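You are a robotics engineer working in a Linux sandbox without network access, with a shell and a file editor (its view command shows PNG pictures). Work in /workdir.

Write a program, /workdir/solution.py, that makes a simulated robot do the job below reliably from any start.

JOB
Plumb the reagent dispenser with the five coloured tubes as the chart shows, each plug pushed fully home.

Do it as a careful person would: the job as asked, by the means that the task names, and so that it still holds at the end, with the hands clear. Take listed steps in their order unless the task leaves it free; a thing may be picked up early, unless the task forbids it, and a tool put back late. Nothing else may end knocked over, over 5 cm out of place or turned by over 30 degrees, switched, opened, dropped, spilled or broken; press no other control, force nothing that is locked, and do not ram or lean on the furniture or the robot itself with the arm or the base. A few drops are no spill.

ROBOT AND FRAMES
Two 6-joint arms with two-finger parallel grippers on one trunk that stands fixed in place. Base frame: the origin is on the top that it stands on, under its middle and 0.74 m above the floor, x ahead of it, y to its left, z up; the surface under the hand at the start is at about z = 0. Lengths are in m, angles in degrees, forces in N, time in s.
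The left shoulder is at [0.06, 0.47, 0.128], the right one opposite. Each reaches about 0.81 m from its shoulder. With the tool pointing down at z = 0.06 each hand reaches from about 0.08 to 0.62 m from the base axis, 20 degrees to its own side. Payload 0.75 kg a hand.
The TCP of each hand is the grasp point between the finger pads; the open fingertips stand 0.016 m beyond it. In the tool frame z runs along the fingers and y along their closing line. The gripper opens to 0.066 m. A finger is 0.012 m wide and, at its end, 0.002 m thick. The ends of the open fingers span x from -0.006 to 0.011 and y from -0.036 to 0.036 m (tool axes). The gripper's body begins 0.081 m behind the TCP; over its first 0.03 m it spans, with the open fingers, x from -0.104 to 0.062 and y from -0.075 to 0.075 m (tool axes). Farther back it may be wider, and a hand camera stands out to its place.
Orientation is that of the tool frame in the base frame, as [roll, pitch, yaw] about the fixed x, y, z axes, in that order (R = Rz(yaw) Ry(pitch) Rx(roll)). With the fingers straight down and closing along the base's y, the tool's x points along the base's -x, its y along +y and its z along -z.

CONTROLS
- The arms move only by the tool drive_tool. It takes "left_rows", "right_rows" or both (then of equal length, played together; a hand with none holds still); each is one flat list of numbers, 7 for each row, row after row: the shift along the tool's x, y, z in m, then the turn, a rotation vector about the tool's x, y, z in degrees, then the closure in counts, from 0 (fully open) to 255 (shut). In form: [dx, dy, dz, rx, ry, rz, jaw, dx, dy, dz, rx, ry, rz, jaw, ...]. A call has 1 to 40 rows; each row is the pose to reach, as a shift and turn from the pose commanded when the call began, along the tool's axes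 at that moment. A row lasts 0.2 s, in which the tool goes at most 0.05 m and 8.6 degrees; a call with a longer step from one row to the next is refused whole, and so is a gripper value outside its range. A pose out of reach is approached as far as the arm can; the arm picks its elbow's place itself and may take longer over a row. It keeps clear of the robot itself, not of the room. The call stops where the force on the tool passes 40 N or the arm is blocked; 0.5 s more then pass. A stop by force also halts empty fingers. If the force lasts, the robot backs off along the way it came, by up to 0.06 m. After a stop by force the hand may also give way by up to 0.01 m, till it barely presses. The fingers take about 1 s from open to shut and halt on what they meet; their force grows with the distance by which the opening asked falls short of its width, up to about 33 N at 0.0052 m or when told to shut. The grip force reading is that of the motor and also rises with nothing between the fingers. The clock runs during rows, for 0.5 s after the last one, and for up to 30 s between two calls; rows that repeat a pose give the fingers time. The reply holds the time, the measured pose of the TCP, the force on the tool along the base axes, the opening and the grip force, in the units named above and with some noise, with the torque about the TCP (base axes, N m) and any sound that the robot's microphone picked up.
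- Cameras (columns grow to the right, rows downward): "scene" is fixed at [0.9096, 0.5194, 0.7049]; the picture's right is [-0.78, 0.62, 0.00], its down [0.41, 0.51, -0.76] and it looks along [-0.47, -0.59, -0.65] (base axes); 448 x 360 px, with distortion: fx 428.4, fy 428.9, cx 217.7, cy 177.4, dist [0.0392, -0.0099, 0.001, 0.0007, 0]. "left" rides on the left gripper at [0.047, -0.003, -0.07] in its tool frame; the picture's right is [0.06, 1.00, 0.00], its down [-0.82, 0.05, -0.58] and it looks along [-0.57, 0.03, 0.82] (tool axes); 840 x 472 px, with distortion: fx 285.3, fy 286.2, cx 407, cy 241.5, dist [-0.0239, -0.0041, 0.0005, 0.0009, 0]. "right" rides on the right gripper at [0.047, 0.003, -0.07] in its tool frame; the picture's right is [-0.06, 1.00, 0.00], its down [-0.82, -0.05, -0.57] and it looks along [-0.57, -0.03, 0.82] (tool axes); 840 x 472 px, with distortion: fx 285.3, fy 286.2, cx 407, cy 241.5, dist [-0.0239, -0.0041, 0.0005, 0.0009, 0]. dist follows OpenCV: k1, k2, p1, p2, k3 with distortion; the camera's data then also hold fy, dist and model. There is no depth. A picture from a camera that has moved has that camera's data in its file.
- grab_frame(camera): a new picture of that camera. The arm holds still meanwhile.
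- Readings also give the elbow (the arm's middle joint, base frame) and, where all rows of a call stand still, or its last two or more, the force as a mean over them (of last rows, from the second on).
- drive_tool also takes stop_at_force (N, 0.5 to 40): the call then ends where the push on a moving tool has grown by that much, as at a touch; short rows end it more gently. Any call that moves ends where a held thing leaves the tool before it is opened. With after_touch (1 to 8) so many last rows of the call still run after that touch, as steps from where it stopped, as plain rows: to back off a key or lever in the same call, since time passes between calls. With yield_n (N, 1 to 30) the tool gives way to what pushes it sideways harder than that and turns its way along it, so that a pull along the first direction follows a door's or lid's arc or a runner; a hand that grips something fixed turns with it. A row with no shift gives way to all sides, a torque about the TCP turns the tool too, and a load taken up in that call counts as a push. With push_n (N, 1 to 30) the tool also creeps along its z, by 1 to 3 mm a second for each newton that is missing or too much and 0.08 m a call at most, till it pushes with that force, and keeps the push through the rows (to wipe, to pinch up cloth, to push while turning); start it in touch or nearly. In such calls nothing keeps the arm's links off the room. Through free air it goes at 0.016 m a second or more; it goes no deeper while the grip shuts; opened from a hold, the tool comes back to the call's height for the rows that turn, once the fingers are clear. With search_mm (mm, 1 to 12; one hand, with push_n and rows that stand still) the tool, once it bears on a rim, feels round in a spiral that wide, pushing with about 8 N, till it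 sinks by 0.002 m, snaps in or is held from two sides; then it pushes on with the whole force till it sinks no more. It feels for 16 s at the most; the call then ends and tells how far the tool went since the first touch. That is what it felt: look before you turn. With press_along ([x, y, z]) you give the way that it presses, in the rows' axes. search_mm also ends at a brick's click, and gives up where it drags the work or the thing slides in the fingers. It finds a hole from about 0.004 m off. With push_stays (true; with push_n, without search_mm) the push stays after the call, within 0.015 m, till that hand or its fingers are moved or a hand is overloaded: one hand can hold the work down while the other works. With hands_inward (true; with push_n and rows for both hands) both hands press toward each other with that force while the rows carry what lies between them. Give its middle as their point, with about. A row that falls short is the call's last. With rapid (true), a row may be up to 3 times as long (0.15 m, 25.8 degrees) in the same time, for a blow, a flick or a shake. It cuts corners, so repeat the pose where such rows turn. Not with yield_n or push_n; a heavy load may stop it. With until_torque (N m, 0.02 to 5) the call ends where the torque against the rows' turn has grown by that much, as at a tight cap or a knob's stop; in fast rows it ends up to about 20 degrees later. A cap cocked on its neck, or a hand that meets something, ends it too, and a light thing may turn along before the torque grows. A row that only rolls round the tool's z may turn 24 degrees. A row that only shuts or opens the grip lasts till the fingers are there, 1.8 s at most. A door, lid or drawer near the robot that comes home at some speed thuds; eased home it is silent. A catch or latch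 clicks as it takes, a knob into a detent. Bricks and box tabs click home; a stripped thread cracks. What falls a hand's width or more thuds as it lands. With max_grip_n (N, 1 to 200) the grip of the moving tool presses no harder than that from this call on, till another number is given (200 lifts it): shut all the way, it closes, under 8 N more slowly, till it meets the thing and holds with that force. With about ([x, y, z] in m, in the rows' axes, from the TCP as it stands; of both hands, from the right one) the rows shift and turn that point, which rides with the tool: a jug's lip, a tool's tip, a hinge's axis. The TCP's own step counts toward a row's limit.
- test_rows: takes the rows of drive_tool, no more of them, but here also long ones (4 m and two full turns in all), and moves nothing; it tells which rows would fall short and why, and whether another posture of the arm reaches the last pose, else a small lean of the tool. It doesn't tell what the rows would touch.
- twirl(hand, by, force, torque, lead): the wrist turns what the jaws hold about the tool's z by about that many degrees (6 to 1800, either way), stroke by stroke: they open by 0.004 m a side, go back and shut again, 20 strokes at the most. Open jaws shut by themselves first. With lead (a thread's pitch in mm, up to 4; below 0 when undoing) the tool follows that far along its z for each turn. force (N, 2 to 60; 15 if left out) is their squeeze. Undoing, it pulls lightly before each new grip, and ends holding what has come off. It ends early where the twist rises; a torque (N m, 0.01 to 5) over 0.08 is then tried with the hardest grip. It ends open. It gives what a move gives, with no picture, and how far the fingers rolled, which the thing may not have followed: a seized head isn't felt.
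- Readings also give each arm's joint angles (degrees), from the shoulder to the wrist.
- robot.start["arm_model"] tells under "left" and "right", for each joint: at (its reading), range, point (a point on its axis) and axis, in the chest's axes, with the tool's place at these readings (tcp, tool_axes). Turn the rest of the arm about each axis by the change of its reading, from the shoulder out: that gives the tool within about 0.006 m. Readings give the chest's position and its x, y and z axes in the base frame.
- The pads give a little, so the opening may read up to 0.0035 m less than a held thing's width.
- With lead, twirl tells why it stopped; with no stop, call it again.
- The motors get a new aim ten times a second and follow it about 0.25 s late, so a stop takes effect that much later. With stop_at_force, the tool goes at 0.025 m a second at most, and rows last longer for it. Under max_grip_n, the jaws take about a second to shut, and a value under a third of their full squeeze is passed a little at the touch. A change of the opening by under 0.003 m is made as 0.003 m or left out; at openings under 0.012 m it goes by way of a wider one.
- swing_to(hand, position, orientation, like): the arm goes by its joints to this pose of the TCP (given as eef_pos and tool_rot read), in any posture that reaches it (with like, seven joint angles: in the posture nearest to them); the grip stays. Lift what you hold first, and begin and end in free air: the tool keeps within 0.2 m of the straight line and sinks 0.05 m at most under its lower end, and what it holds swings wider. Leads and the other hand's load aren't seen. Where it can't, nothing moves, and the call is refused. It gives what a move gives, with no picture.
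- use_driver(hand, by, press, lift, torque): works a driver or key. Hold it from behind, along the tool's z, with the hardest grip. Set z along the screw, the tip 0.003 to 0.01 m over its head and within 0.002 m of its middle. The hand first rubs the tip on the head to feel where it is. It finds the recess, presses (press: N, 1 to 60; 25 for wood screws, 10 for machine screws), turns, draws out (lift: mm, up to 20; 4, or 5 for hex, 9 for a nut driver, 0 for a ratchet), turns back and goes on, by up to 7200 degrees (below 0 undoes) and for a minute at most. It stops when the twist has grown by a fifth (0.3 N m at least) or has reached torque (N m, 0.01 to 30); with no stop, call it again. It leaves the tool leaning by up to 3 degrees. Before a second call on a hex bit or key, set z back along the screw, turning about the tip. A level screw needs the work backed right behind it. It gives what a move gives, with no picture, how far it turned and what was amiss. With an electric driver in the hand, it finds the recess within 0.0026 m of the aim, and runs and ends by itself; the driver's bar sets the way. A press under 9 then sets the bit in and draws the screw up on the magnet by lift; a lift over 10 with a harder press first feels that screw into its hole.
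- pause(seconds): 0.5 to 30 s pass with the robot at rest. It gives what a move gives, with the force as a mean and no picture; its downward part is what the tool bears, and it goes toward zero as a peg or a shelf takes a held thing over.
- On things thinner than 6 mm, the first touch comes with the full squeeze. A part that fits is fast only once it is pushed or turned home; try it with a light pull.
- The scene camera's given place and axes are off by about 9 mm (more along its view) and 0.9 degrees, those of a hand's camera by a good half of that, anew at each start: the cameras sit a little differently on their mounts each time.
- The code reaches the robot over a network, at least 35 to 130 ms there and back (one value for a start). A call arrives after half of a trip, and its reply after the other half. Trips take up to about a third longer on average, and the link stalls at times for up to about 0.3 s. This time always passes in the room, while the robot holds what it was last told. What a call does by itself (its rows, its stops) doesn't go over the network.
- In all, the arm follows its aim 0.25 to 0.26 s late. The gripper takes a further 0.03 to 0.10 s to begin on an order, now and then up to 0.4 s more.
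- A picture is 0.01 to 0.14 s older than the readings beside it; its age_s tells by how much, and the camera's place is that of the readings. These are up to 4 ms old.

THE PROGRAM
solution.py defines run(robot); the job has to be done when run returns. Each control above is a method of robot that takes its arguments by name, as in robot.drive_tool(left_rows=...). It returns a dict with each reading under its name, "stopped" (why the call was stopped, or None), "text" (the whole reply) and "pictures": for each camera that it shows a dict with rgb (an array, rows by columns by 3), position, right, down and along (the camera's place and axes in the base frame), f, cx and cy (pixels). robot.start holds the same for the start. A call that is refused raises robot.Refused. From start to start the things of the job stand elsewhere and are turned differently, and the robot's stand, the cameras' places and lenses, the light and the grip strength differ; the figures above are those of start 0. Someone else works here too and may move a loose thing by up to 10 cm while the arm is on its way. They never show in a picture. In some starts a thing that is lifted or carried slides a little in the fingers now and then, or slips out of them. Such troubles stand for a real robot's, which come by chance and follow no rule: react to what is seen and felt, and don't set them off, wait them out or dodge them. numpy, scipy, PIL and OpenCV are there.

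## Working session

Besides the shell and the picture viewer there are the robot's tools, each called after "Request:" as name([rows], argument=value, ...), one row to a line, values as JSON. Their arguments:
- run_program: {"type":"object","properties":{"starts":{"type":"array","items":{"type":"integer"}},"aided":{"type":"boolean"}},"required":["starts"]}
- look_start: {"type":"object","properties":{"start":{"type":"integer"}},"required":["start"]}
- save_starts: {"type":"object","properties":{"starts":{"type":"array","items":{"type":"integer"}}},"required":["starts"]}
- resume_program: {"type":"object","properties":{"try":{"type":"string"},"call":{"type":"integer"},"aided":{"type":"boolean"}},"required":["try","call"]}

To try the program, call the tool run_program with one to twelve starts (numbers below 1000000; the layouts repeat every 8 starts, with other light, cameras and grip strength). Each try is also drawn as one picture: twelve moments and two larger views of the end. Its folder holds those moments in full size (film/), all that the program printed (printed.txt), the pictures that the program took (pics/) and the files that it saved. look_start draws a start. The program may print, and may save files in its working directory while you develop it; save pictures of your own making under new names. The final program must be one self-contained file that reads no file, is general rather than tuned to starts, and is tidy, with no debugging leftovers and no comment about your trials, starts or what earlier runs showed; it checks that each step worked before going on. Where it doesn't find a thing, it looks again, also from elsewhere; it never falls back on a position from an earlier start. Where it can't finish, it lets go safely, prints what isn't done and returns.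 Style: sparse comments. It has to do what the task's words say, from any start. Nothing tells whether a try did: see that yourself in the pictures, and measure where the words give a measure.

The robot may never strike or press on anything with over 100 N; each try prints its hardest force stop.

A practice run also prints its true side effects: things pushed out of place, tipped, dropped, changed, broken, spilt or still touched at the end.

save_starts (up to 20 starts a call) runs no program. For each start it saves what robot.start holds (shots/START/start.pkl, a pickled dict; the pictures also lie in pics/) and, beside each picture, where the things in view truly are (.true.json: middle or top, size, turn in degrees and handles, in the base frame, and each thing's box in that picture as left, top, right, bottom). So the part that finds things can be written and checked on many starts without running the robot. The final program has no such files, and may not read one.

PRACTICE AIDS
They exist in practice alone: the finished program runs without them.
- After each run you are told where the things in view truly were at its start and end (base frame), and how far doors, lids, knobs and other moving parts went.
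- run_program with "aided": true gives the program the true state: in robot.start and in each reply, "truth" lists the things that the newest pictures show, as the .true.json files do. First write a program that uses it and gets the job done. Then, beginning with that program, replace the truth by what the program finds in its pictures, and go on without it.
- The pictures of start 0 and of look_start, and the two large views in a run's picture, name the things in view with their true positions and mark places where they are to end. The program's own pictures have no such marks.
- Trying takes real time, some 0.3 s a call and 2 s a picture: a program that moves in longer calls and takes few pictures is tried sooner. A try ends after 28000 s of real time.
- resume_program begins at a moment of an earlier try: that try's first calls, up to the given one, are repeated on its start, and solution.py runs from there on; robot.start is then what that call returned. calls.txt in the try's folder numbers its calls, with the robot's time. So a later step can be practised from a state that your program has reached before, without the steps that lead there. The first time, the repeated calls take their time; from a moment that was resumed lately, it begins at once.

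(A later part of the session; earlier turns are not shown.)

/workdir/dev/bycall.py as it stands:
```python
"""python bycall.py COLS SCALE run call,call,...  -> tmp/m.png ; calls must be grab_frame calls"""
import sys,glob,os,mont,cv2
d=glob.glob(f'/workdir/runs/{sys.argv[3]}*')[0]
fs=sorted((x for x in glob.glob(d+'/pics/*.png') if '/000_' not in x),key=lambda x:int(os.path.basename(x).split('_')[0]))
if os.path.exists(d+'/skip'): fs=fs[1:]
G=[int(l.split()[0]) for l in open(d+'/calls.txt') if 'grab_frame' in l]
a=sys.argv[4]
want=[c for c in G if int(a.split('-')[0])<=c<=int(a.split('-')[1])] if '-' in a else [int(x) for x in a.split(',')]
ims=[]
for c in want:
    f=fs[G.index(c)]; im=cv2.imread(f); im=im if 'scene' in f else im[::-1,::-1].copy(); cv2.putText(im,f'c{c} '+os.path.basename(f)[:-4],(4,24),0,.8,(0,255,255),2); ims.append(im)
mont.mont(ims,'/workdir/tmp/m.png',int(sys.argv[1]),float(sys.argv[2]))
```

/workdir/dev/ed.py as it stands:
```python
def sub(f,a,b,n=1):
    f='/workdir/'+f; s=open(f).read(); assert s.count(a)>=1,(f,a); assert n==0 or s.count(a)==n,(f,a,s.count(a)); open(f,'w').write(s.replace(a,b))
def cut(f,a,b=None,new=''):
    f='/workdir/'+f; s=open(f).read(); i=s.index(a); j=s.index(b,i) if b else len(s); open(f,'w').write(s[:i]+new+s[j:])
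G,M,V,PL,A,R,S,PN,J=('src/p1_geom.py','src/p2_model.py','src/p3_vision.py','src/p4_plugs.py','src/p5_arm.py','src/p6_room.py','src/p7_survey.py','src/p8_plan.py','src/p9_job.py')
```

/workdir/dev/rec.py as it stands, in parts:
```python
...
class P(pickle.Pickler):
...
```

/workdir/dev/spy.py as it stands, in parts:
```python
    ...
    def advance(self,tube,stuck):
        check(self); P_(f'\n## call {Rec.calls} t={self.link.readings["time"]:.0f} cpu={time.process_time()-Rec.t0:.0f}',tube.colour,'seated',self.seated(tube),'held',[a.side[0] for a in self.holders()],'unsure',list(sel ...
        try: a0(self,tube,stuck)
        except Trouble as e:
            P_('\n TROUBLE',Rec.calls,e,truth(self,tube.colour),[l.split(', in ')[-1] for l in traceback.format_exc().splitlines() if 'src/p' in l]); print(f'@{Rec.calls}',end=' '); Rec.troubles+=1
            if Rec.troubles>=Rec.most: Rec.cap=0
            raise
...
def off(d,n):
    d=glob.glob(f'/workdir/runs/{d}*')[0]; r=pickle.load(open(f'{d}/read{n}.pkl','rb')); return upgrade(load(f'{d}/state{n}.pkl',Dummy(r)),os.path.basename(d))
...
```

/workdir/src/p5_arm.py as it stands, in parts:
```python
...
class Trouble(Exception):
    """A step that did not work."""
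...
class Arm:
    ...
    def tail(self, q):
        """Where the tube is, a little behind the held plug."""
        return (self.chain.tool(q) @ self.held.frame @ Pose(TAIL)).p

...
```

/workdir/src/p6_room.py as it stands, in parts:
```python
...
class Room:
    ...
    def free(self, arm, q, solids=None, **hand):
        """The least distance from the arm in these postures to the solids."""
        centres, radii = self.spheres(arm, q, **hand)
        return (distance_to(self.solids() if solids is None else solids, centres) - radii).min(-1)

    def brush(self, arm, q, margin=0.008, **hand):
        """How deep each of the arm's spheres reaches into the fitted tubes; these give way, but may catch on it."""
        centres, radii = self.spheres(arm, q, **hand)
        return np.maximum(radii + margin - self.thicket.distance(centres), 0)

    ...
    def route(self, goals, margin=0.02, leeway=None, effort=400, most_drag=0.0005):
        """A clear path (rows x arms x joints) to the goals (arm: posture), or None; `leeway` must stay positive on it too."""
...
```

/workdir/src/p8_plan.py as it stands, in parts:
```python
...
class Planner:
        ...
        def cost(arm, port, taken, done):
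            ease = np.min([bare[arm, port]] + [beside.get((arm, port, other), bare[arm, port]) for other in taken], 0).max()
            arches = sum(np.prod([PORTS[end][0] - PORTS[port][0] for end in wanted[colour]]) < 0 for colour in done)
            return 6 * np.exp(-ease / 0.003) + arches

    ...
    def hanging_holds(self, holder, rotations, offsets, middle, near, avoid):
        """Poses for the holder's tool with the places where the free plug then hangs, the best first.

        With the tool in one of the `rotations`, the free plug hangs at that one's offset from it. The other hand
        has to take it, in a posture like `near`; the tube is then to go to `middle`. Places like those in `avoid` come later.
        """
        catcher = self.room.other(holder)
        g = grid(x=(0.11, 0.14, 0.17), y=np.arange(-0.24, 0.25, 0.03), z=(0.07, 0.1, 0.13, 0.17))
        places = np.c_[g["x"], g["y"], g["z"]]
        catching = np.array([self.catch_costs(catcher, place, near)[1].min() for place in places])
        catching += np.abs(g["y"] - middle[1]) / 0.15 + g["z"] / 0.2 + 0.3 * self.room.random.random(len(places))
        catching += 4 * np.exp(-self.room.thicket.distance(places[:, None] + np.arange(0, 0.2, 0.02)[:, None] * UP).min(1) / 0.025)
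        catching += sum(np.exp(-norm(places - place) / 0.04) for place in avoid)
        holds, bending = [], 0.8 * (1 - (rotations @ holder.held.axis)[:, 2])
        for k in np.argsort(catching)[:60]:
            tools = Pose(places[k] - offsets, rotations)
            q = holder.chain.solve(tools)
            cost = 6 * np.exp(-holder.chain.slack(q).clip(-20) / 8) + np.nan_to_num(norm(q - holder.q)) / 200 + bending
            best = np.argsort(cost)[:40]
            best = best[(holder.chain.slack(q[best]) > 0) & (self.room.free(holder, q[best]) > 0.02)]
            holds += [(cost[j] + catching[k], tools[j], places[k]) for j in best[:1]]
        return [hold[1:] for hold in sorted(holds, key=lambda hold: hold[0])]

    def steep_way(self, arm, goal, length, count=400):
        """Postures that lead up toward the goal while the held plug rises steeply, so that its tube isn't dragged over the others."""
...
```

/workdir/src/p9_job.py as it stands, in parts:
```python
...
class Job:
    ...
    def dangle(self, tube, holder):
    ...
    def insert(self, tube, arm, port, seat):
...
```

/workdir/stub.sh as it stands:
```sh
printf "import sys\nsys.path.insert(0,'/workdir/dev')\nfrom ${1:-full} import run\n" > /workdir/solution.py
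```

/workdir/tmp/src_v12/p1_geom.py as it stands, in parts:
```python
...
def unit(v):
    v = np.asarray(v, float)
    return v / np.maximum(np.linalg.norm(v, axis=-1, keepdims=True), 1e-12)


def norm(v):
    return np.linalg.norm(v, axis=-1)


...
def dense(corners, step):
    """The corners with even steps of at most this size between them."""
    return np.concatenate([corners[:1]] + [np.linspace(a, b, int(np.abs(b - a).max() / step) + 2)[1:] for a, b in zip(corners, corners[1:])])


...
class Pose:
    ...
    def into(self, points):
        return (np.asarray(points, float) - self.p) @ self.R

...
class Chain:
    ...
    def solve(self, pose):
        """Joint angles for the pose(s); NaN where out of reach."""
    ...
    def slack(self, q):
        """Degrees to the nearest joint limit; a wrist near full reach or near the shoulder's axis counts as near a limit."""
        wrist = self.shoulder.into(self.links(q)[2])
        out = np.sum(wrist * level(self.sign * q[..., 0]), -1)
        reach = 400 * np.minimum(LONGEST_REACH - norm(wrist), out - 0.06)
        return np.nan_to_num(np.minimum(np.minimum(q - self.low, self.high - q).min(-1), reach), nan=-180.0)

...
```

```bash
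cd /workdir; python - <<'E'
import sys
sys.path.insert(0,'/workdir/dev')
from ed import *
sub(PN,'for k in np.argsort(catching)[:60]:','for k in np.argsort(catching):')
sub(PN,'''            holds += [(cost[j] + catching[k], tools[j], places[k]) for j in best[:1]]
''','''            holds += [(cost[j] + catching[k], tools[j], places[k]) for j in best[:1]]
            if len(holds) == 60:
                break
''')
E
cat > dev/k36.py <<'E'
from spy import *
for n,col in ((233,'blue'),(283,'blue'),(620,'yellow'),(645,'yellow')):
    job=off('064_start107',n); tube=next(t for t in job.tubes if t.colour==col); l,r=job.arms
    h0=job.planner.hanging_holds
    def hh(*a):
        t=time.time(); H=h0(*a); print(' holds',len(H),time.time()-t)
        for tool,place in H[:4]:
            q=l.chain.solve(tool); print('  ',place.round(2),tool.p.round(2),q.round(),'free',job.room.free(l,q).round(3),'axis',(tool.R@l.held.axis).round(2),'slack',l.chain.slack(q).round(),job.room.route({l:q},.03) is not None)
        raise Trouble()
    job.planner.hanging_holds=hh
    try: job.dangle(tube,l)
    except Trouble: pass
E
cd dev; python k36.py; cd ..; awk '/call 6[5-9][0-9]/{p=1} p' runs/064_start106/log.txt | grep -v '^$' | cut -c1-330 | head -150
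```

```text
 holds 60 1.5971603393554688
   [0.11 0.   0.07] [ 0.11 -0.01  0.36] [ 38.  26.  77. 124.  46.  52.] free 0.04 axis [ 0.1  -0.36  0.93] slack 36.0 True
   [ 0.11 -0.03  0.1 ] [ 0.11 -0.04  0.39] [ 41.  29.  66. 119.  40.  59.] free 0.029 axis [ 0.1  -0.36  0.93] slack 27.0 True
   [ 0.11 -0.03  0.07] [ 0.11 -0.04  0.36] [ 41.  30.  70. 124.  42.  52.] free 0.027 axis [ 0.1  -0.36  0.93] slack 31.0 True
   [0.14 0.   0.07] [ 0.14 -0.01  0.36] [ 36.  31.  68. 120.  46.  57.] free 0.03 axis [ 0.1  -0.36  0.93] slack 29.0 True
 holds 60 1.6667213439941406
   [0.11 0.   0.07] [ 0.12 -0.    0.35] [  60.   29.   73. -122.   51.  -65.] free 0.023 axis [ 0.38 -0.11  0.92] slack 34.0 True
   [0.14 0.   0.07] [0.16 0.02 0.35] [  55.   30.   72. -125.   47.  -32.] free 0.02 axis [0.5  0.26 0.82] slack 32.0 True
   [0.11 0.03 0.07] [0.12 0.03 0.35] [  58.   24.   81. -125.   51.  -60.] free 0.038 axis [ 0.38 -0.11  0.92] slack 41.0 True
   [0.11 0.06 0.07] [0.12 0.06 0.35] [  60.   26.   78. -115.   65.  -71.] free 0.032 axis [ 0.39 -0.01  0.92] slack 39.0 True
 holds 60 1.2154598236083984
   [0.11 0.03 0.1 ] [0.09 0.01 0.49] [ 38.  19.  62. 102.  38.  51.] free 0.055 axis [-0.25 -0.55  0.8 ] slack 23.0 True
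   [0.11 0.06 0.1 ] [0.09 0.04 0.49] [ 34.  15.  68. 104.  41.  49.] free 0.066 axis [-0.25 -0.55  0.8 ] slack 29.0 True
   [0.11 0.   0.1 ] [ 0.08 -0.03  0.48] [ 43.  22.  59. 103.  33.  19.] free 0.046 axis [-0.5  -0.69  0.53] slack 20.0 True
   [0.11 0.06 0.13] [0.08 0.03 0.51] [ 37.  14.  65. 100.  38.  24.] free 0.067 axis [-0.5  -0.69  0.53] slack 26.0 True
 holds 60 1.226231575012207
   [0.11 0.03 0.1 ] [0.13 0.05 0.49] [  56.   20.   61. -104.   39.  -60.] free 0.048 axis [0.56 0.23 0.79] slack 22.0 True
   [0.11 0.06 0.1 ] [0.13 0.08 0.49] [  54.   14.   70. -108.   38.  -55.] free 0.063 axis [0.56 0.23 0.79] slack 28.0 True
   [0.11 0.06 0.13] [0.13 0.08 0.52] [  54.   15.   62. -100.   37.  -65.] free 0.06 axis [0.56 0.23 0.79] slack 23.0 True
   [0.14 0.03 0.1 ] [0.17 0.06 0.48] [  51.   23.   59. -105.   35.  -27.] free 0.042 axis [0.7  0.48 0.53] slack 20.0 True
## call 653 t=916 cpu=98 green seated [] held [] unsure [] 
 follow 150 [ 0.3  0.8  0.9  0.5 -2.2  0.7] tilt 90
 follow 151 [-0.1  0.  -0.  -0.3 -0.4 -0. ] tilt 90
 held r 152 gap 0.0146 pad [-0.5  0.  -0.6] lean 90.1 chg 0.0 0.0 93/0.34 T -90/90
## call 668 t=933 cpu=100 green seated [] held ['r'] unsure [] 
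 laid r [ 0.126 -0.361  0.01 ] -105 dip 0
## call 679 t=960 cpu=104 green seated [] held [] unsure [] 
 follow 155 [-0.5 -0.4  0.7 -1.8 -1.4  0.2] tilt 90
 follow 156 [-0.   0.  -0.3 -0.4  0.1 -0.2] tilt 90
 held r 157 gap 0.0146 pad [ 0.3 -0.1 -2.5] lean 53.1 chg 1.0 0.4 53/0.45 T -127/53
## call 695 t=980 cpu=106 green seated [] held ['r'] unsure [] 
 hanging want [0.11 0.06 0.1 ] at [0.104 0.079 0.11 ] held r [0.128 0.072 0.378] [0.32 0.18 0.93] tilt 35 cost 3.0 lean 53 clear 13
 <drag l c704 569 deepest 8> follow 161 [  0.3  -9.9 -11.2  12.2  -7.3  13.3] tilt 39
 follow 162 [ -0.2  -6.2  -8.8 -16.2  13.8 -32.5] tilt 35
 follow 163 [  0.3   1.8   6.5 -25.1  20.4 -52.1] tilt 25
 follow 164 [ -0.2  -3.8   0.9  -9.1   1.9 -12.1] tilt 19
 TROUBLE 720 the fingers did not close on the plug [([0.104, 0.082, 0.109], 9.0, 15), ([0.129, 0.073, 0.379], 26.0, 160)] ['advance', 'catch', 'take_hanging', 'close_in', 'grab']
## call 720 t=1026 cpu=113 green seated [] held ['r'] unsure [] 
 hanging want [0.14 0.06 0.07] at [0.141 0.064 0.084] held r [0.161 0.067 0.351] [0.33 0.18 0.93] tilt 15 cost 3.0 lean 53 clear 16
 hanging want [0.14 0.06 0.07] at [0.139 0.061 0.075] held r [0.159 0.062 0.34 ] [0.33 0.17 0.93] tilt 16 cost 4.2 lean 59 clear 16
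 follow 171 [  0.2  -2.5  -2.5   2.9  14.6 -22.5] tilt 14
 follow 172 [-0.1  2.   1.2 -0.4 -0.  -0.5] tilt 14
 follow 173 [ 0.2 -0.1  1.5 -0.6  0.1  0.9] tilt 13
 held l 174 gap 0.0129 pad [-4.5  0.1  2.6] lean 64.0 chg 2.1 1.0 63/0.58 T 36/68
 held r 175 gap 0.0143 pad [ 2.8 -0.1 -3.4] lean 54.3 chg 2.6 1.2 57/0.49 T 56/94
 FORCED loosen
## call 757 t=1095 cpu=121 green seated [] held ['r'] unsure [] 
 laid r [ 0.126 -0.42   0.011] -105 dip 0
## call 766 t=1119 cpu=124 green seated [] held [] unsure [] 
 follow 178 [-1.1  0.2 -0.2  0.9  0.6  3. ] tilt 90
 follow 179 [ 0.1 -0.5 -0.1  0.5 -0.  -0.2] tilt 90
 held r 180 gap 0.0146 pad [-0.1 -0.1 -1.2] lean 52.9 chg 0.6 0.7 53/0.57 T -127/53
## call 782 t=1136 cpu=125 green seated [] held ['r'] unsure [] 
 hanging want [0.14 0.   0.1 ] at [ 0.143 -0.026  0.109] held r [0.16  0.007 0.378] [0.36 0.09 0.93] tilt 12 cost 7.6 lean 65 clear 6
 hanging want [0.11 0.03 0.1 ] at [0.11  0.028 0.1  ] held r [0.116 0.066 0.368] [0.33 0.19 0.93] tilt 9 cost 3.6 lean 53 clear 10
 follow 187 [-2.6  2.7  0.9  4.1  4.4  2. ] tilt 4
 follow 188 [-0.7 -0.8  0.2  0.3  0.5 -0.7] tilt 4
 follow 189 [ 0.2  0.7  0.6 -0.8  0.7  1.7] tilt 3
 held l 190 gap 0.0129 pad [-5.8  0.1 -2.5] lean 58.6 chg 1.1 0.6 59/0.52 T 56/58
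 held r 191 gap 0.0146 pad [ 2.2 -0.1 -2.1] lean 53.7 chg 2.5 0.8 55/0.53 T 53/97
## call 813 t=1186 cpu=133 green seated [] held ['l', 'r'] unsure [] 
 <drag l c850 100 deepest 6> <drag l c851 185 deepest 10> held l 192 gap 0.0129 pad [-5.5  0.1 -2.5] lean 58.4 chg 0.3 0.5 56/0.54 T 58/60
 port valve OUT hd 145 fix [ 1.6  0.8  0.2 -0.3  0.  -0.1] 35 0.59 tip [4.  1.4 8.8] tilt 0.9
 held l 193 gap 0.0129 pad [-5.5  0.2 -2.5] lean 58.5 chg 0.1 0.2 59/0.53 T 59
 port valve OUT hd 145 fix [ 1.8  0.5  0.2 -0.2  0.  -0.2] 37 0.63 tip [3.  3.7 7.2] tilt 0.5
 held l 194 gap 0.0129 pad [-5.5  0.2 -2.3] lean 56.6 chg 0.1 1.9 56/0.58 T 59
 port valve OUT hd 145 fix [ 1.6  0.4  0.2 -0.2  0.1 -0.1] 35 0.59 tip [1.9 3.9 5.3] tilt 2.2
 held l 195 gap 0.0129 pad [-5.8  0.  -2.2] lean 56.6 chg 0.3 0.4 56/0.48 T 58
 port valve OUT hd 146 fix [ 1.6  0.5  0.2 -0.2  0.  -0.1] 38 0.64 tip [1.7 2.  5.9] tilt 1.4
 [1N 13.2 ] [4N 9.3 ] [7N 7.4 ] held l 196 gap 0.0129 pad [-5.3  0.2 -2. ] lean 56.4 chg 0.6 0.2 55/0.42 T 55/59
 [8N 6.9 ] [11N 5.7 ] [14N 4.9 ] [17N 4.2 ] [20N 3.5 ] [23N 2.0 ] [26N -1.8 ] [0N -3.6 snap] <LAG c881 8> home valve OUT 197 2.1 true [1.0] d12 e9
 TROUBLE 887 the plug in valve OUT is not home [([0.139, 0.042, 0.13], 32.0, 2), ([0.002, 0.037, 0.073], 109.0, 7)] ['advance', 'insert', 'push_home']
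## call 887 t=1270 cpu=142 green seated ['valve OUT'] held ['r'] unsure ['valve OUT'] 
 home valve OUT 198 3.4 true [2.0] d13 e18
 [8N 2.0 ] [11N 1.8 ] [14N 1.1 ] [17N 0.3 ] [20N -0.7 ] [23N -0.9 ] [26N -1.1 ] [0N -1.0 ] home valve OUT 199 2.1 true [1.0] d13 e16
 TROUBLE 910 the plug in valve OUT is not home [([0.139, 0.042, 0.129], 32.0, 2), ([0.002, 0.037, 0.072], 116.0, 7)] ['advance', 'push_home']
## call 910 t=1295 cpu=143 green seated ['valve OUT'] held ['r'] unsure ['valve OUT'] 
 home valve OUT 200 3.1 true [2.0] d13 e19
 [8N 2.4 ] [11N 2.3 ] [14N 1.4 ] [17N 0.3 ] [20N 0.1 ] [23N -0.0 ] <DRIVE c924 the arm did not get to its pose: stopped in row 3 (left hand): the force on the tool passed its limit at 40 N (the readings are from after the stop); the commanded pose is now the measured one>
 TROUBLE 927 the arm did not get to its pose: stopped in row 3 (left hand): the force on the tool passed its limit at 40 N (the readings are from after the stop); the commanded pose is now the measured one [([0.139, 0.041, 0.125], 32.0, 2), ([0.002, 0.036, 0.071], 119.0, 6)] ['advance', 'push_home', 'press', 'drive']
## call 927 t=1314 cpu=144 green seated ['valve OUT'] held ['r'] unsure ['valve OUT'] STUCK
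 home valve OUT 201 1.4 true [0.0] d13 e19
 [-8N 25.3 pop] held l 202 gap 0.0129 pad [ 1.9  0.2 -1.7] lean 56.1 chg 1.6 3.0 59/0.51 T 48/58
## call 936 t=1321 cpu=144 green seated [] held ['l', 'r'] unsure [] 
 <LAG c938 14> <LAG c939 13>
 TROUBLE 939 a hand is held back [([0.136, 0.04, 0.112], 33.0, 4), ([0.003, 0.038, 0.106], 120.0, 5)] ['advance', 'carry', 'creep']
## call 939 t=1326 cpu=146 green seated [] held ['l', 'r'] unsure [] STUCK
 <drag l c939 212 deepest 8> <LAG c941 28> <OFF c941 [ 0.2  0.1  0.1 -0.8 -0.4 -0.1] [ 0.1  1.4  0.8 -0.2 -1.4 -0. ] >
## call 943 t=1339 cpu=146 green seated [] held ['r'] unsure [] 
 laid r [ 0.127 -0.36   0.01 ] -105 dip 0
## call 955 t=1368 cpu=150 green seated [] held [] unsure [] 
 follow 205 [-0.4  0.4  0.2 -2.6 -0.1  0. ] tilt 90
 follow 206 [-0.1  0.1 -0.1 -0.1 -0.  -0. ] tilt 90
 held r 207 gap 0.0146 pad [ 0.2 -0.2 -0.7] lean 53.6 chg 0.9 0.5 54/0.45 T -127/53
## call 971 t=1384 cpu=152 green seated [] held ['r'] unsure [] 
 hanging want [0.14 0.   0.1 ] at [ 0.133 -0.015  0.117] held r [ 0.165 -0.015  0.374] [ 0.48 -0.29  0.83] tilt 8 cost 4.8 lean 53 clear 7
 hanging want [0.14 0.   0.1 ] at [ 0.144 -0.008  0.098] held r [ 0.175 -0.001  0.356] [ 0.48 -0.29  0.83] tilt 12 cost 5.5 lean 59 clear 8
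 follow 214 [ -4.7  -0.7   1.3   2.8  12.1 -16.7] tilt 10
 follow 215 [  0.6   3.2   0.7  -5.8  -6.1 -55.4] tilt 9
 <OFF c1001 [ 0.  -0.5  1.2  0.1 -0.3 -0.7] > follow 216 [-0.2 -0.   0.2  2.  -0.7 -1.1] tilt 7
 held l 217 gap 0.0143 pad [-3.5  0.2  0.2] lean 58.0 chg 0.8 1.0 57/0.50 T 59/68
 held r 218 gap 0.0143 pad [-0.1 -0.2 -0.7] lean 53.5 chg 0.2 0.3 54/0.54 T 54/91
## call 1008 t=1453 cpu=159 green seated [] held ['l', 'r'] unsure [] 
 <drag l c1008 120 deepest 11> <OFF c1013 [ 0.1  0.1 -1.2 -0.2  0.3  0.6] [ 0.1  0.   0.6 -0.4  0.3  0.5] > held l 219 gap 0.0129 pad [-3.8  0.1  0.2] lean 58.4 chg 0.3 0.4 58/0.49 T 56/60
 port valve OUT hd 145 fix [ 1.9  0.5  0.1 -0.2  0.1 -0.2] 34 0.58 tip [0.7 1.3 5.4] tilt 0.3
 [1N 8.7 ] [4N 8.1 ] [7N 5.1 ] held l 220 gap 0.0129 pad [-3.8  0.1  0.3] lean 58.4 chg 0.1 0.6 60/0.38 T 56/60
 [8N 0.1 snap] [11N 0.0 ] [0N 0.0 ] home valve OUT 221 0.0 true [-1.0] d12 e10
## call 1056 t=1504 cpu=164 green seated ['valve OUT'] held ['r'] unsure [] 
 <drag r c1067 151 deepest 10> <drag r c1068 359 deepest 8> <drag r c1069 287 deepest 8> held r 222 gap 0.0143 pad [ 0.4 -0.  -0.7] lean 53.8 chg 0.5 0.7 54/0.59 T 53/55
 port pump IN hd -150 fix [ 1.  -0.4  0.8  0.3  0.3  0.1] 30 0.6 tip [1.5 0.2 5.9] tilt 0.2
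 [1N 9.2 ] [4N 6.9 ] held r 223 gap 0.0139 pad [ 0.8  0.1 -0.7] lean 53.6 chg 0.3 0.9 53/0.48 T 52/56
 [8N 3.0 ] [11N -1.1 snap] [14N -1.1 ] [0N -0.9 ] home pump IN 224 0.0 true [-1.0] d12 e19
 <drag r c1102 183 deepest 7>
 traced [225, 226, 227, 228, 229, 230] {'orange': 745, 'blue': 526, 'red': 1266, 'yellow': 1004, 'green': 623} cpu 6
 home nozzle 231 0.9 true [0.0] d16 e25
 home nozzle 232 1.0 true [0.0] d15 e18
 home nozzle 233 -3.8 true [0.0] d14 e4
 home nozzle 234 0.6 true [0.0] d15 e26
 home valve 1 235 -0.0 true [-1.0] d18 e16
 home bottle C 235 -0.2 true [-1.0] d15 e-3
 home valve 2 235 -0.3 true [-1.0] d21 e14
 home bottle B 235 -0.3 true [-1.0] d16 e-3
 home bottle A 236 0.2 true [-1.0] d14 e16
 home pump IN 237 0.1 true [-1.0] d18 e30
 gauged 7 {'nozzle': 0.9, 'pump OUT': None, 'valve 1': -0.0, 'bottle C': -0.2, 'valve 2': -0.3, 'bottle A': 0.2, 'valve 3': None, 'bottle B': -0.3, 'valve OUT': None, 'pump IN': 0.1}
## call 1137 t=1669 cpu=186 orange seated ['nozzle', 'pump OUT'] held [] unsure ['nozzle'] 
 home nozzle 238 0.5 true [0.0] d13 e18
 [8N -2.6 ] [11N -2.6 ] [14N -2.7 ] [17N -2.7 ] [20N -2.8 ] [23N -2.8 ] [26N -2.9 ] [0N -2.7 ] home nozzle 239 -0.1 true [-1.0] d13 e17
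 traced [240, 241, 242, 243, 244, 245, 246, 247] {'orange': 578, 'blue': 444, 'red': 802, 'yellow': 827, 'green': 508} cpu 6
 home nozzle 248 -0.1 true [-1.0] d17 e24
 home pump OUT 249 None true [] d18 e17
 home pump IN 249 1.4 true [-1.0] d21 e15
 home pump OUT 250 None true [] d18 e11
 home valve 1 251 -0.3 true [-1.0] d18 e27
 home bottle C 251 0.0 true [-1.0] d15 e10
 home valve 2 251 -0.4 true [-1.0] d20 e25
 home bottle B 251 -0.1 true [-1.0] d17 e9
 home bottle A 252 -0.2 true [-1.0] d14 e30
 home valve 3 253 0.2 true [-1.0] d15 e30
 home valve OUT 254 -0.5 true [-1.0] d19 e30
 home pump IN 255 0.2 true [-1.0] d17 e22
 gauged 8 {'nozzle': -0.1, 'pump OUT': inf, 'valve 1': -0.3, 'bottle C': 0.0, 'valve 2': -0.4, 'bottle A': -0.2, 'valve 3': 0.2, 'bottle B': -0.1, 'valve OUT': -0.5, 'pump IN': 0.8}
## call 1201 t=1832 cpu=203 orange seated ['nozzle', 'pump OUT'] held [] unsure ['pump OUT'] 
 home pump OUT 256 None true [] d12 e19
 <drag r c1204 230 deepest 6> <drag r c1205 492 deepest 11> <drag r c1209 770 deepest 10>
 TROUBLE 1210 the fingers did not close on the plug [([0.0, 0.222, 0.116], -132.0, 0), ([0.057, 0.199, 0.019], -128.0, 22)] ['advance', 'retake', 'grab']
## call 1210 t=1846 cpu=205 orange seated ['nozzle'] held [] unsure [] 
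 <drag r c1210 178 deepest 7>
 TROUBLE 1219 the plug is no longer where it was [([0.0, 0.222, 0.116], -132.0, 0), ([0.054, 0.177, 0.02], -138.0, 12)] ['advance', 'pick', 'close_in']
## call 1219 t=1868 cpu=209 orange seated ['nozzle'] held [] unsure [] 
 follow 262 [-0.5 -0.9  0.4 -2.9  0.8  4.9] tilt 10
 follow 263 [ 0.4  0.8  0.4  3.5 -3.1 -1.1] tilt 13
 held l 264 gap 0.0146 pad [ 0.4  0.2 -0.9] lean 52.4 chg 0.7 0.6 52/0.59 T 39/52
## call 1235 t=1885 cpu=212 orange seated ['nozzle'] held ['l'] unsure [] 
 held l 265 gap 0.0146 pad [ 1.8  0.1 -1.2] lean 51.1 chg 1.4 1.3 49/0.59 T 51/53
 port pump OUT hd 25 fix [ 0.8 -0.7  1.5  0.2 -0.3 -0.3] 39 0.83 tip [1.4 0.3 2.8] tilt 0.9
 [1N 9.1 ] [4N 6.3 ] held l 266 gap 0.0146 pad [ 1.9  0.1 -1.4] lean 48.5 chg 0.2 2.7 48/0.58 T 52
 [8N 3.8 ] [11N -1.0 snap] [14N -1.1 ] [0N -1.0 ] home pump OUT 267 0.5 true [-1.0] d13 e22
 <drag l c1261 1991 deepest 12>
 traced [268, 269, 270, 271, 272, 273, 274, 275] {'orange': 597, 'blue': 553, 'red': 1049, 'yellow': 890, 'green': 536} cpu 7
 home nozzle 276 -0.4 true [-1.0] d13 e27
 home valve 1 277 -0.2 true [-1.0] d17 e23
 home bottle C 277 -0.0 true [-1.0] d14 e2
 home valve 2 277 -0.1 true [-1.0] d19 e21
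 home bottle B 277 -0.6 true [-1.0] d16 e2
 home bottle A 278 0.3 true [-1.0] d14 e9
 <OFF c1293 [ 0.  -0.7  1.6 -0.2 -0.5 -0.9] > home valve 3 279 0.4 true [-1.0] d17 e22
 home valve OUT 279 -0.0 true [-1.0] d16 e24
 home pump IN 279 0.2 true [0.0] d15 e21
 home pump OUT 279 0.1 true [-1.0] d16 e19
```

```bash
cd /workdir/dev; python bycall.py 3 0.6 064_start106 808-945; ls ../runs/064_start106/film | head -20
```

```text
00_0s.png
01_45s.png
02_111s.png
03_172s.png
04_269s.png
05_435s.png
06_706s.png
07_869s.png
08_1072s.png
09_1325s.png
10_1635s.png
11_2009s.png
```

View /workdir/tmp/m.png

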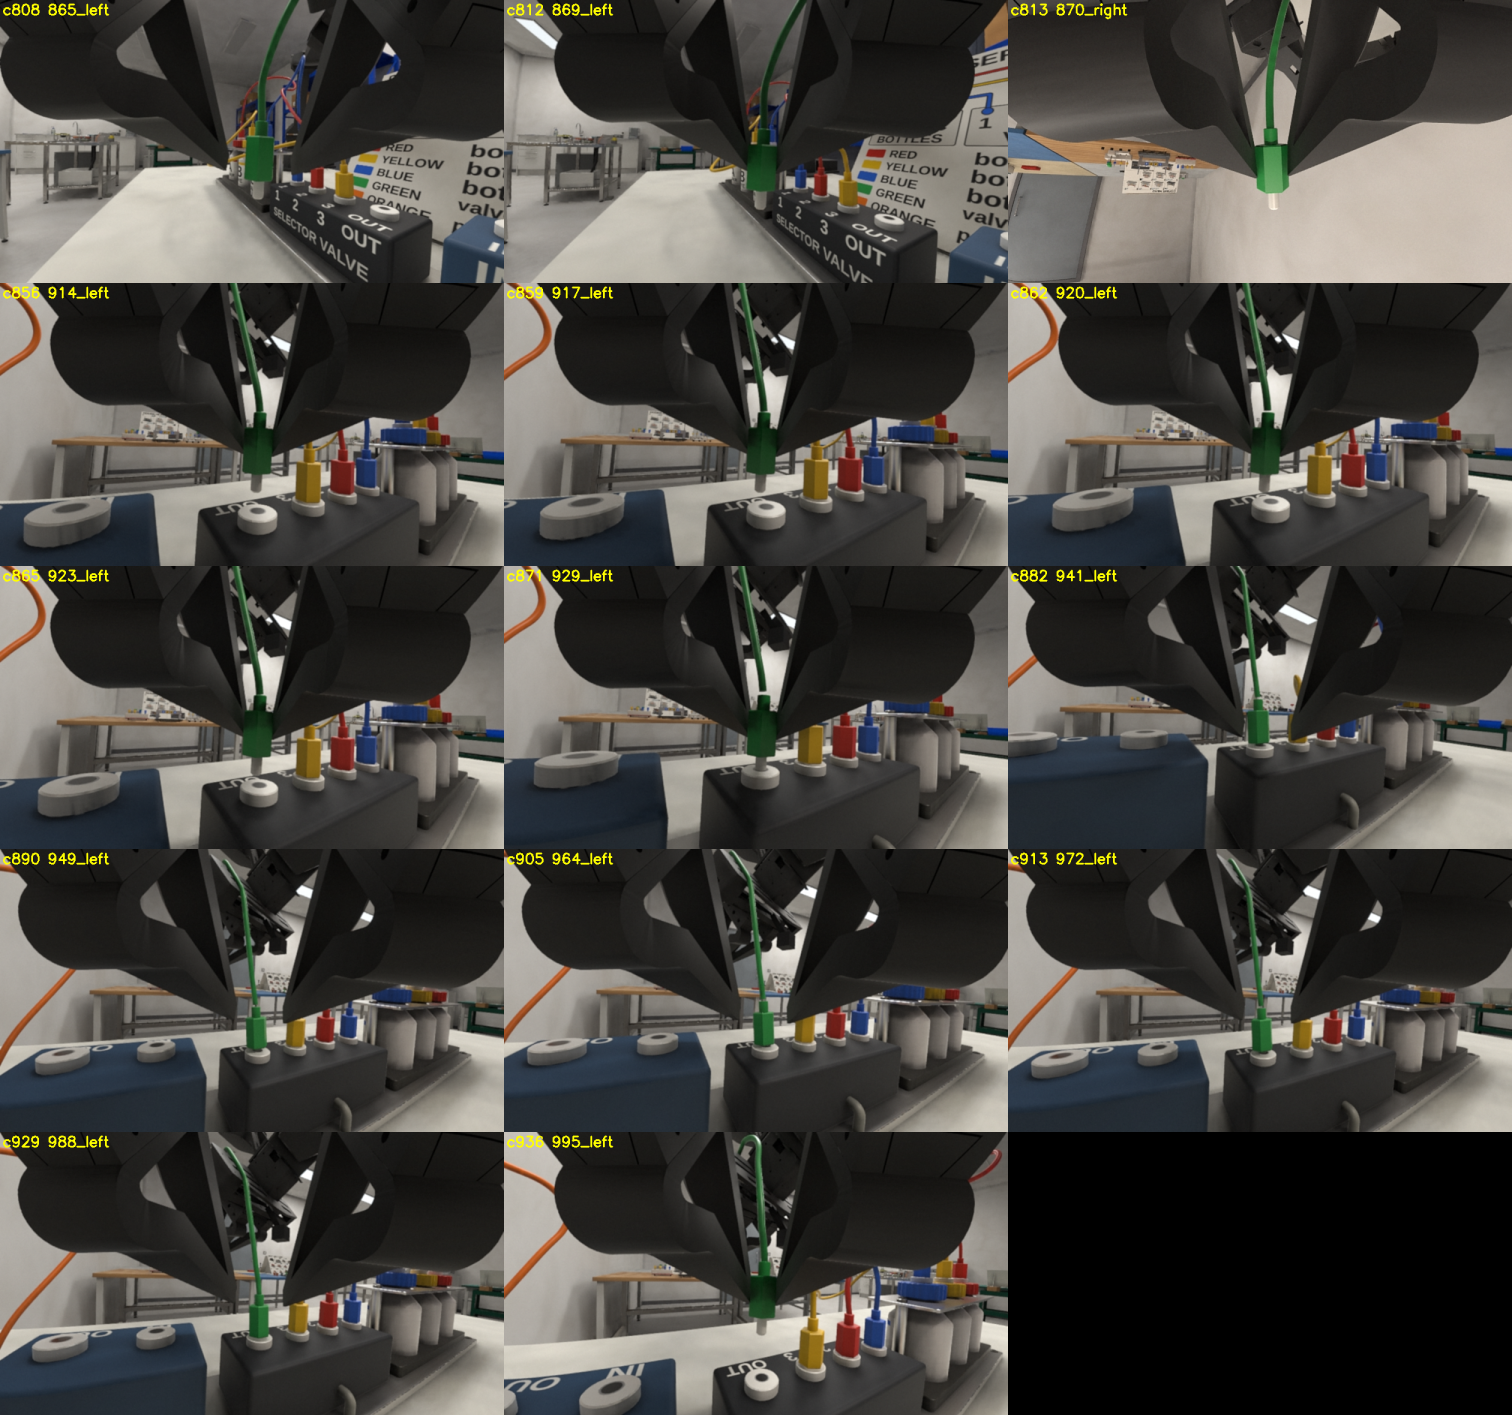

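View /workdir/runs/064_start106/film/09_1325s.png

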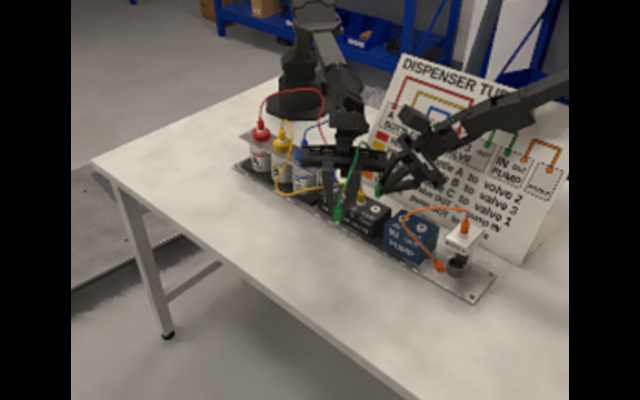

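```bash
cd /workdir/dev; cat > k37.py <<'E'
from spy import *
job=off('064_start106',813); tube=next(t for t in job.tubes if t.colour=='green'); l,r=job.arms
print('len',tube.length,'tether',tube.tether,tube.ports.values(),'l',l.tool.p,l.tool.R[:,2],'r',r.tool.p,r.tool.R[:,2],r.tail(r.q))
r0=job.room.route
def route(g,**k):
    p=r0(g,**k); print('route',k['leeway'].args[1],k['most_drag'],p is not None); return p
job.room.route=route
class Stop(Exception): pass
def creep(arms,path):
    p=dense(path,3.); P={a:p[:,k] for k,a in enumerate(arms)}; T={a:a.chain.tool(P[a]) for a in arms}; t={a:a.tail(P[a]) for a in arms}
    for k in list(range(0,len(p),max(len(p)//24,1)))+[len(p)-1]:
        print(k,t[l][k].round(3),t[r][k].round(3),'span',norm(t[l][k]-t[r][k]).round(3),'llead',unit(T[l][k].into(t[r][k])).round(2),'rlead',unit(T[r][k].into(t[l][k])).round(2),'rz',T[r].R[k][:,2].round(2),'rx',T[r].R[k][:,0].round(2),P[r][k].round(),'brush',job.room.brush(l,P[l][k],0).max().round(3))
    raise Stop
core.creep=creep
try: job.advance(tube,False)
except Stop: pass
E
python k37.py; python bycall.py 4 0.45 064_start106 690-806
```

```text
len 0.28082 tether 0.2024462342531596 dict_values(['valve OUT', 'pump IN']) l [0.1086 0.0344 0.1133] [-0.3794 -0.7477 -0.545 ] r [0.1052 0.0598 0.3631] [0.8314 0.4925 0.2572] [0.1065 0.0606 0.3372]
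route (0.15, 0.3) 0.0005 True
0 [0.106 0.031 0.137] [0.107 0.061 0.337] span 0.202 llead [-0.78 -0.03 -0.62] rlead [-0.94  0.11 -0.31] rz [0.83 0.49 0.26] rx [-0.22 -0.13  0.97] [  59.   30.   69. -128.   37.  -53.] brush 0.0
4 [0.139 0.082 0.126] [0.082 0.059 0.276] span 0.162 llead [-0.9  -0.17 -0.4 ] rlead [-0.98 -0.04  0.18] rz [0.83 0.54 0.14] rx [-0.18  0.02  0.98] [  61.   28.   79. -129.   38.  -54.] brush 0.0
8 [0.169 0.139 0.117] [0.053 0.047 0.216] span 0.178 llead [-0.95 -0.3  -0.01] rlead [-0.66 -0.17  0.74] rz [0.82 0.57 0.03] rx [-0.15  0.17  0.97] [  63.   27.   90. -129.   39.  -56.] brush 0.0
12 [0.174 0.131 0.117] [0.052 0.048 0.21 ] span 0.174 llead [-0.96 -0.29  0.02] rlead [-0.6 -0.1  0.8] rz [ 0.84  0.54 -0.04] rx [-0.05  0.16  0.99] [  64.   27.   88. -120.   37.  -60.] brush 0.0
16 [0.19  0.12  0.125] [0.064 0.049 0.225] span 0.176 llead [-0.9  -0.41 -0.13] rlead [-0.64 -0.01  0.77] rz [ 0.87  0.5  -0.04] rx [0.02 0.05 1.  ] [  63.   27.   84. -113.   37.  -60.] brush 0.0
20 [0.21  0.11  0.142] [0.079 0.049 0.248] span 0.18 llead [-0.81 -0.51 -0.31] rlead [-0.67  0.08  0.74] rz [ 0.89  0.45 -0.02] rx [ 0.07 -0.1   0.99] [  62.   28.   79. -108.   38.  -58.] brush 0.0
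24 [0.23  0.101 0.165] [0.094 0.047 0.271] span 0.181 llead [-0.7  -0.57 -0.43] rlead [-0.65  0.17  0.74] rz [ 0.92  0.4  -0.01] rx [ 0.11 -0.24  0.96] [  61.   29.   74. -103.   39.  -55.] brush 0.0
28 [0.247 0.094 0.195] [0.107 0.044 0.293] span 0.179 llead [-0.6  -0.6  -0.52] rlead [-0.6   0.23  0.77] rz [ 0.94  0.35 -0.  ] rx [ 0.15 -0.39  0.91] [ 60.  30.  69. -98.  40. -53.] brush 0.0
32 [0.264 0.093 0.235] [0.131 0.024 0.329] span 0.177 llead [-0.63 -0.58 -0.52] rlead [-0.66  0.15  0.74] rz [0.96 0.26 0.03] rx [ 0.12 -0.54  0.83] [ 58.  30.  63. -94.  43. -51.] brush 0.0
36 [0.275 0.093 0.283] [ 0.155 -0.005  0.368] span 0.177 llead [-0.69 -0.59 -0.43] rlead [-0.76  0.03  0.65] rz [0.99 0.16 0.05] rx [ 0.07 -0.68  0.73] [ 56.  30.  57. -90.  46. -48.] brush 0.0
40 [0.278 0.094 0.338] [ 0.174 -0.037  0.405] span 0.181 llead [-0.7  -0.67 -0.26] rlead [-0.85 -0.09  0.51] rz [1.   0.06 0.07] rx [ 0.01 -0.79  0.61] [ 53.  29.  51. -86.  50. -46.] brush 0.0
44 [0.276 0.096 0.377] [ 0.189 -0.062  0.429] span 0.187 llead [-0.64 -0.76 -0.11] rlead [-0.92 -0.13  0.37] rz [ 1.   -0.01  0.06] rx [-0.04 -0.87  0.48] [ 51.  30.  47. -83.  51. -43.] brush 0.0
48 [0.28  0.097 0.36 ] [ 0.203 -0.058  0.421] span 0.184 llead [-0.63 -0.77 -0.13] rlead [-0.94 -0.01  0.35] rz [1.   0.02 0.06] rx [-0.   -0.91  0.4 ] [ 50.  31.  45. -81.  48. -38.] brush 0.0
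52 [0.28  0.096 0.343] [ 0.216 -0.054  0.414] span 0.179 llead [-0.63 -0.77 -0.11] rlead [-0.94  0.12  0.32] rz [1.   0.05 0.05] rx [ 0.03 -0.95  0.32] [ 48.  33.  44. -80.  46. -34.] brush 0.0
56 [0.278 0.094 0.326] [ 0.228 -0.052  0.407] span 0.174 llead [-0.64 -0.76 -0.07] rlead [-0.93  0.25  0.27] rz [1.   0.08 0.04] rx [ 0.07 -0.97  0.23] [ 47.  35.  43. -79.  43. -29.] brush 0.0
60 [0.272 0.089 0.308] [ 0.241 -0.05   0.4  ] span 0.17 llead [-0.67 -0.74 -0.01] rlead [-0.9   0.39  0.19] rz [0.99 0.11 0.04] rx [ 0.1  -0.99  0.14] [ 45.  37.  41. -77.  40. -24.] brush 0.0
64 [0.263 0.082 0.292] [ 0.246 -0.049  0.39 ] span 0.164 llead [-0.69 -0.72  0.04] rlead [-0.85  0.51  0.13] rz [0.99 0.11 0.01] rx [ 0.11 -0.99  0.03] [ 45.  38.  40. -75.  40. -19.] brush 0.0
68 [0.251 0.074 0.277] [ 0.249 -0.047  0.378] span 0.158 llead [-0.72 -0.69  0.09] rlead [-0.78  0.62  0.06] rz [ 0.99  0.1  -0.03] rx [ 0.09 -0.99 -0.07] [ 45.  39.  40. -73.  41. -15.] brush 0.0
72 [0.238 0.065 0.262] [ 0.252 -0.046  0.366] span 0.153 llead [-0.75 -0.64  0.14] rlead [-0.69  0.73 -0.02] rz [ 0.99  0.09 -0.07] rx [ 0.07 -0.98 -0.18] [ 45.  40.  39. -71.  42. -10.] brush 0.0
76 [0.223 0.057 0.245] [ 0.255 -0.044  0.354] span 0.152 llead [-0.79 -0.58  0.19] rlead [-0.56  0.82 -0.1 ] rz [ 0.99  0.08 -0.11] rx [ 0.05 -0.96 -0.28] [ 45.  41.  38. -68.  43.  -5.] brush 0.0
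80 [0.188 0.038 0.233] [ 0.259 -0.049  0.339] span 0.155 llead [-0.86 -0.39  0.33] rlead [-0.31  0.9  -0.31] rz [ 0.98  0.05 -0.19] rx [-0.05 -0.89 -0.46] [ 45.  43.  36. -62.  47.   2.] brush 0.0
84 [0.132 0.014 0.224] [ 0.261 -0.057  0.319] span 0.175 llead [-0.87 -0.07  0.49] rlead [ 0.08  0.83 -0.55] rz [ 0.95  0.01 -0.32] rx [-0.22 -0.72 -0.66] [ 45.  45.  32. -53.  54.  12.] brush 0.0
88 [0.114 0.018 0.208] [ 0.247 -0.035  0.3  ] span 0.171 llead [-0.89  0.11  0.44] rlead [ 0.34  0.8  -0.5 ] rz [ 0.9   0.12 -0.42] rx [-0.29 -0.55 -0.78] [ 46.  45.  33. -44.  52.  20.] brush 0.0
92 [0.095 0.028 0.182] [0.218 0.004 0.268] span 0.152 llead [-0.9   0.3   0.33] rlead [ 0.55  0.71 -0.44] rz [ 0.84  0.27 -0.47] rx [-0.32 -0.44 -0.84] [ 48.  42.  43. -39.  44.  28.] brush 0.0
96 [0.04  0.029 0.157] [0.181 0.03  0.217] span 0.154 llead [-0.79  0.49  0.37] rlead [ 0.6   0.55 -0.58] rz [ 0.76  0.35 -0.54] rx [-0.42 -0.36 -0.83] [ 51.  40.  54. -36.  38.  38.] brush 0.005
99 [0.    0.036 0.141] [0.15  0.042 0.178] span 0.155 llead [-0.7   0.56  0.44] rlead [ 0.59  0.5  -0.64] rz [ 0.7   0.4  -0.59] rx [-0.51 -0.3  -0.81] [ 53.  38.  62. -34.  33.  45.] brush 0.0
```

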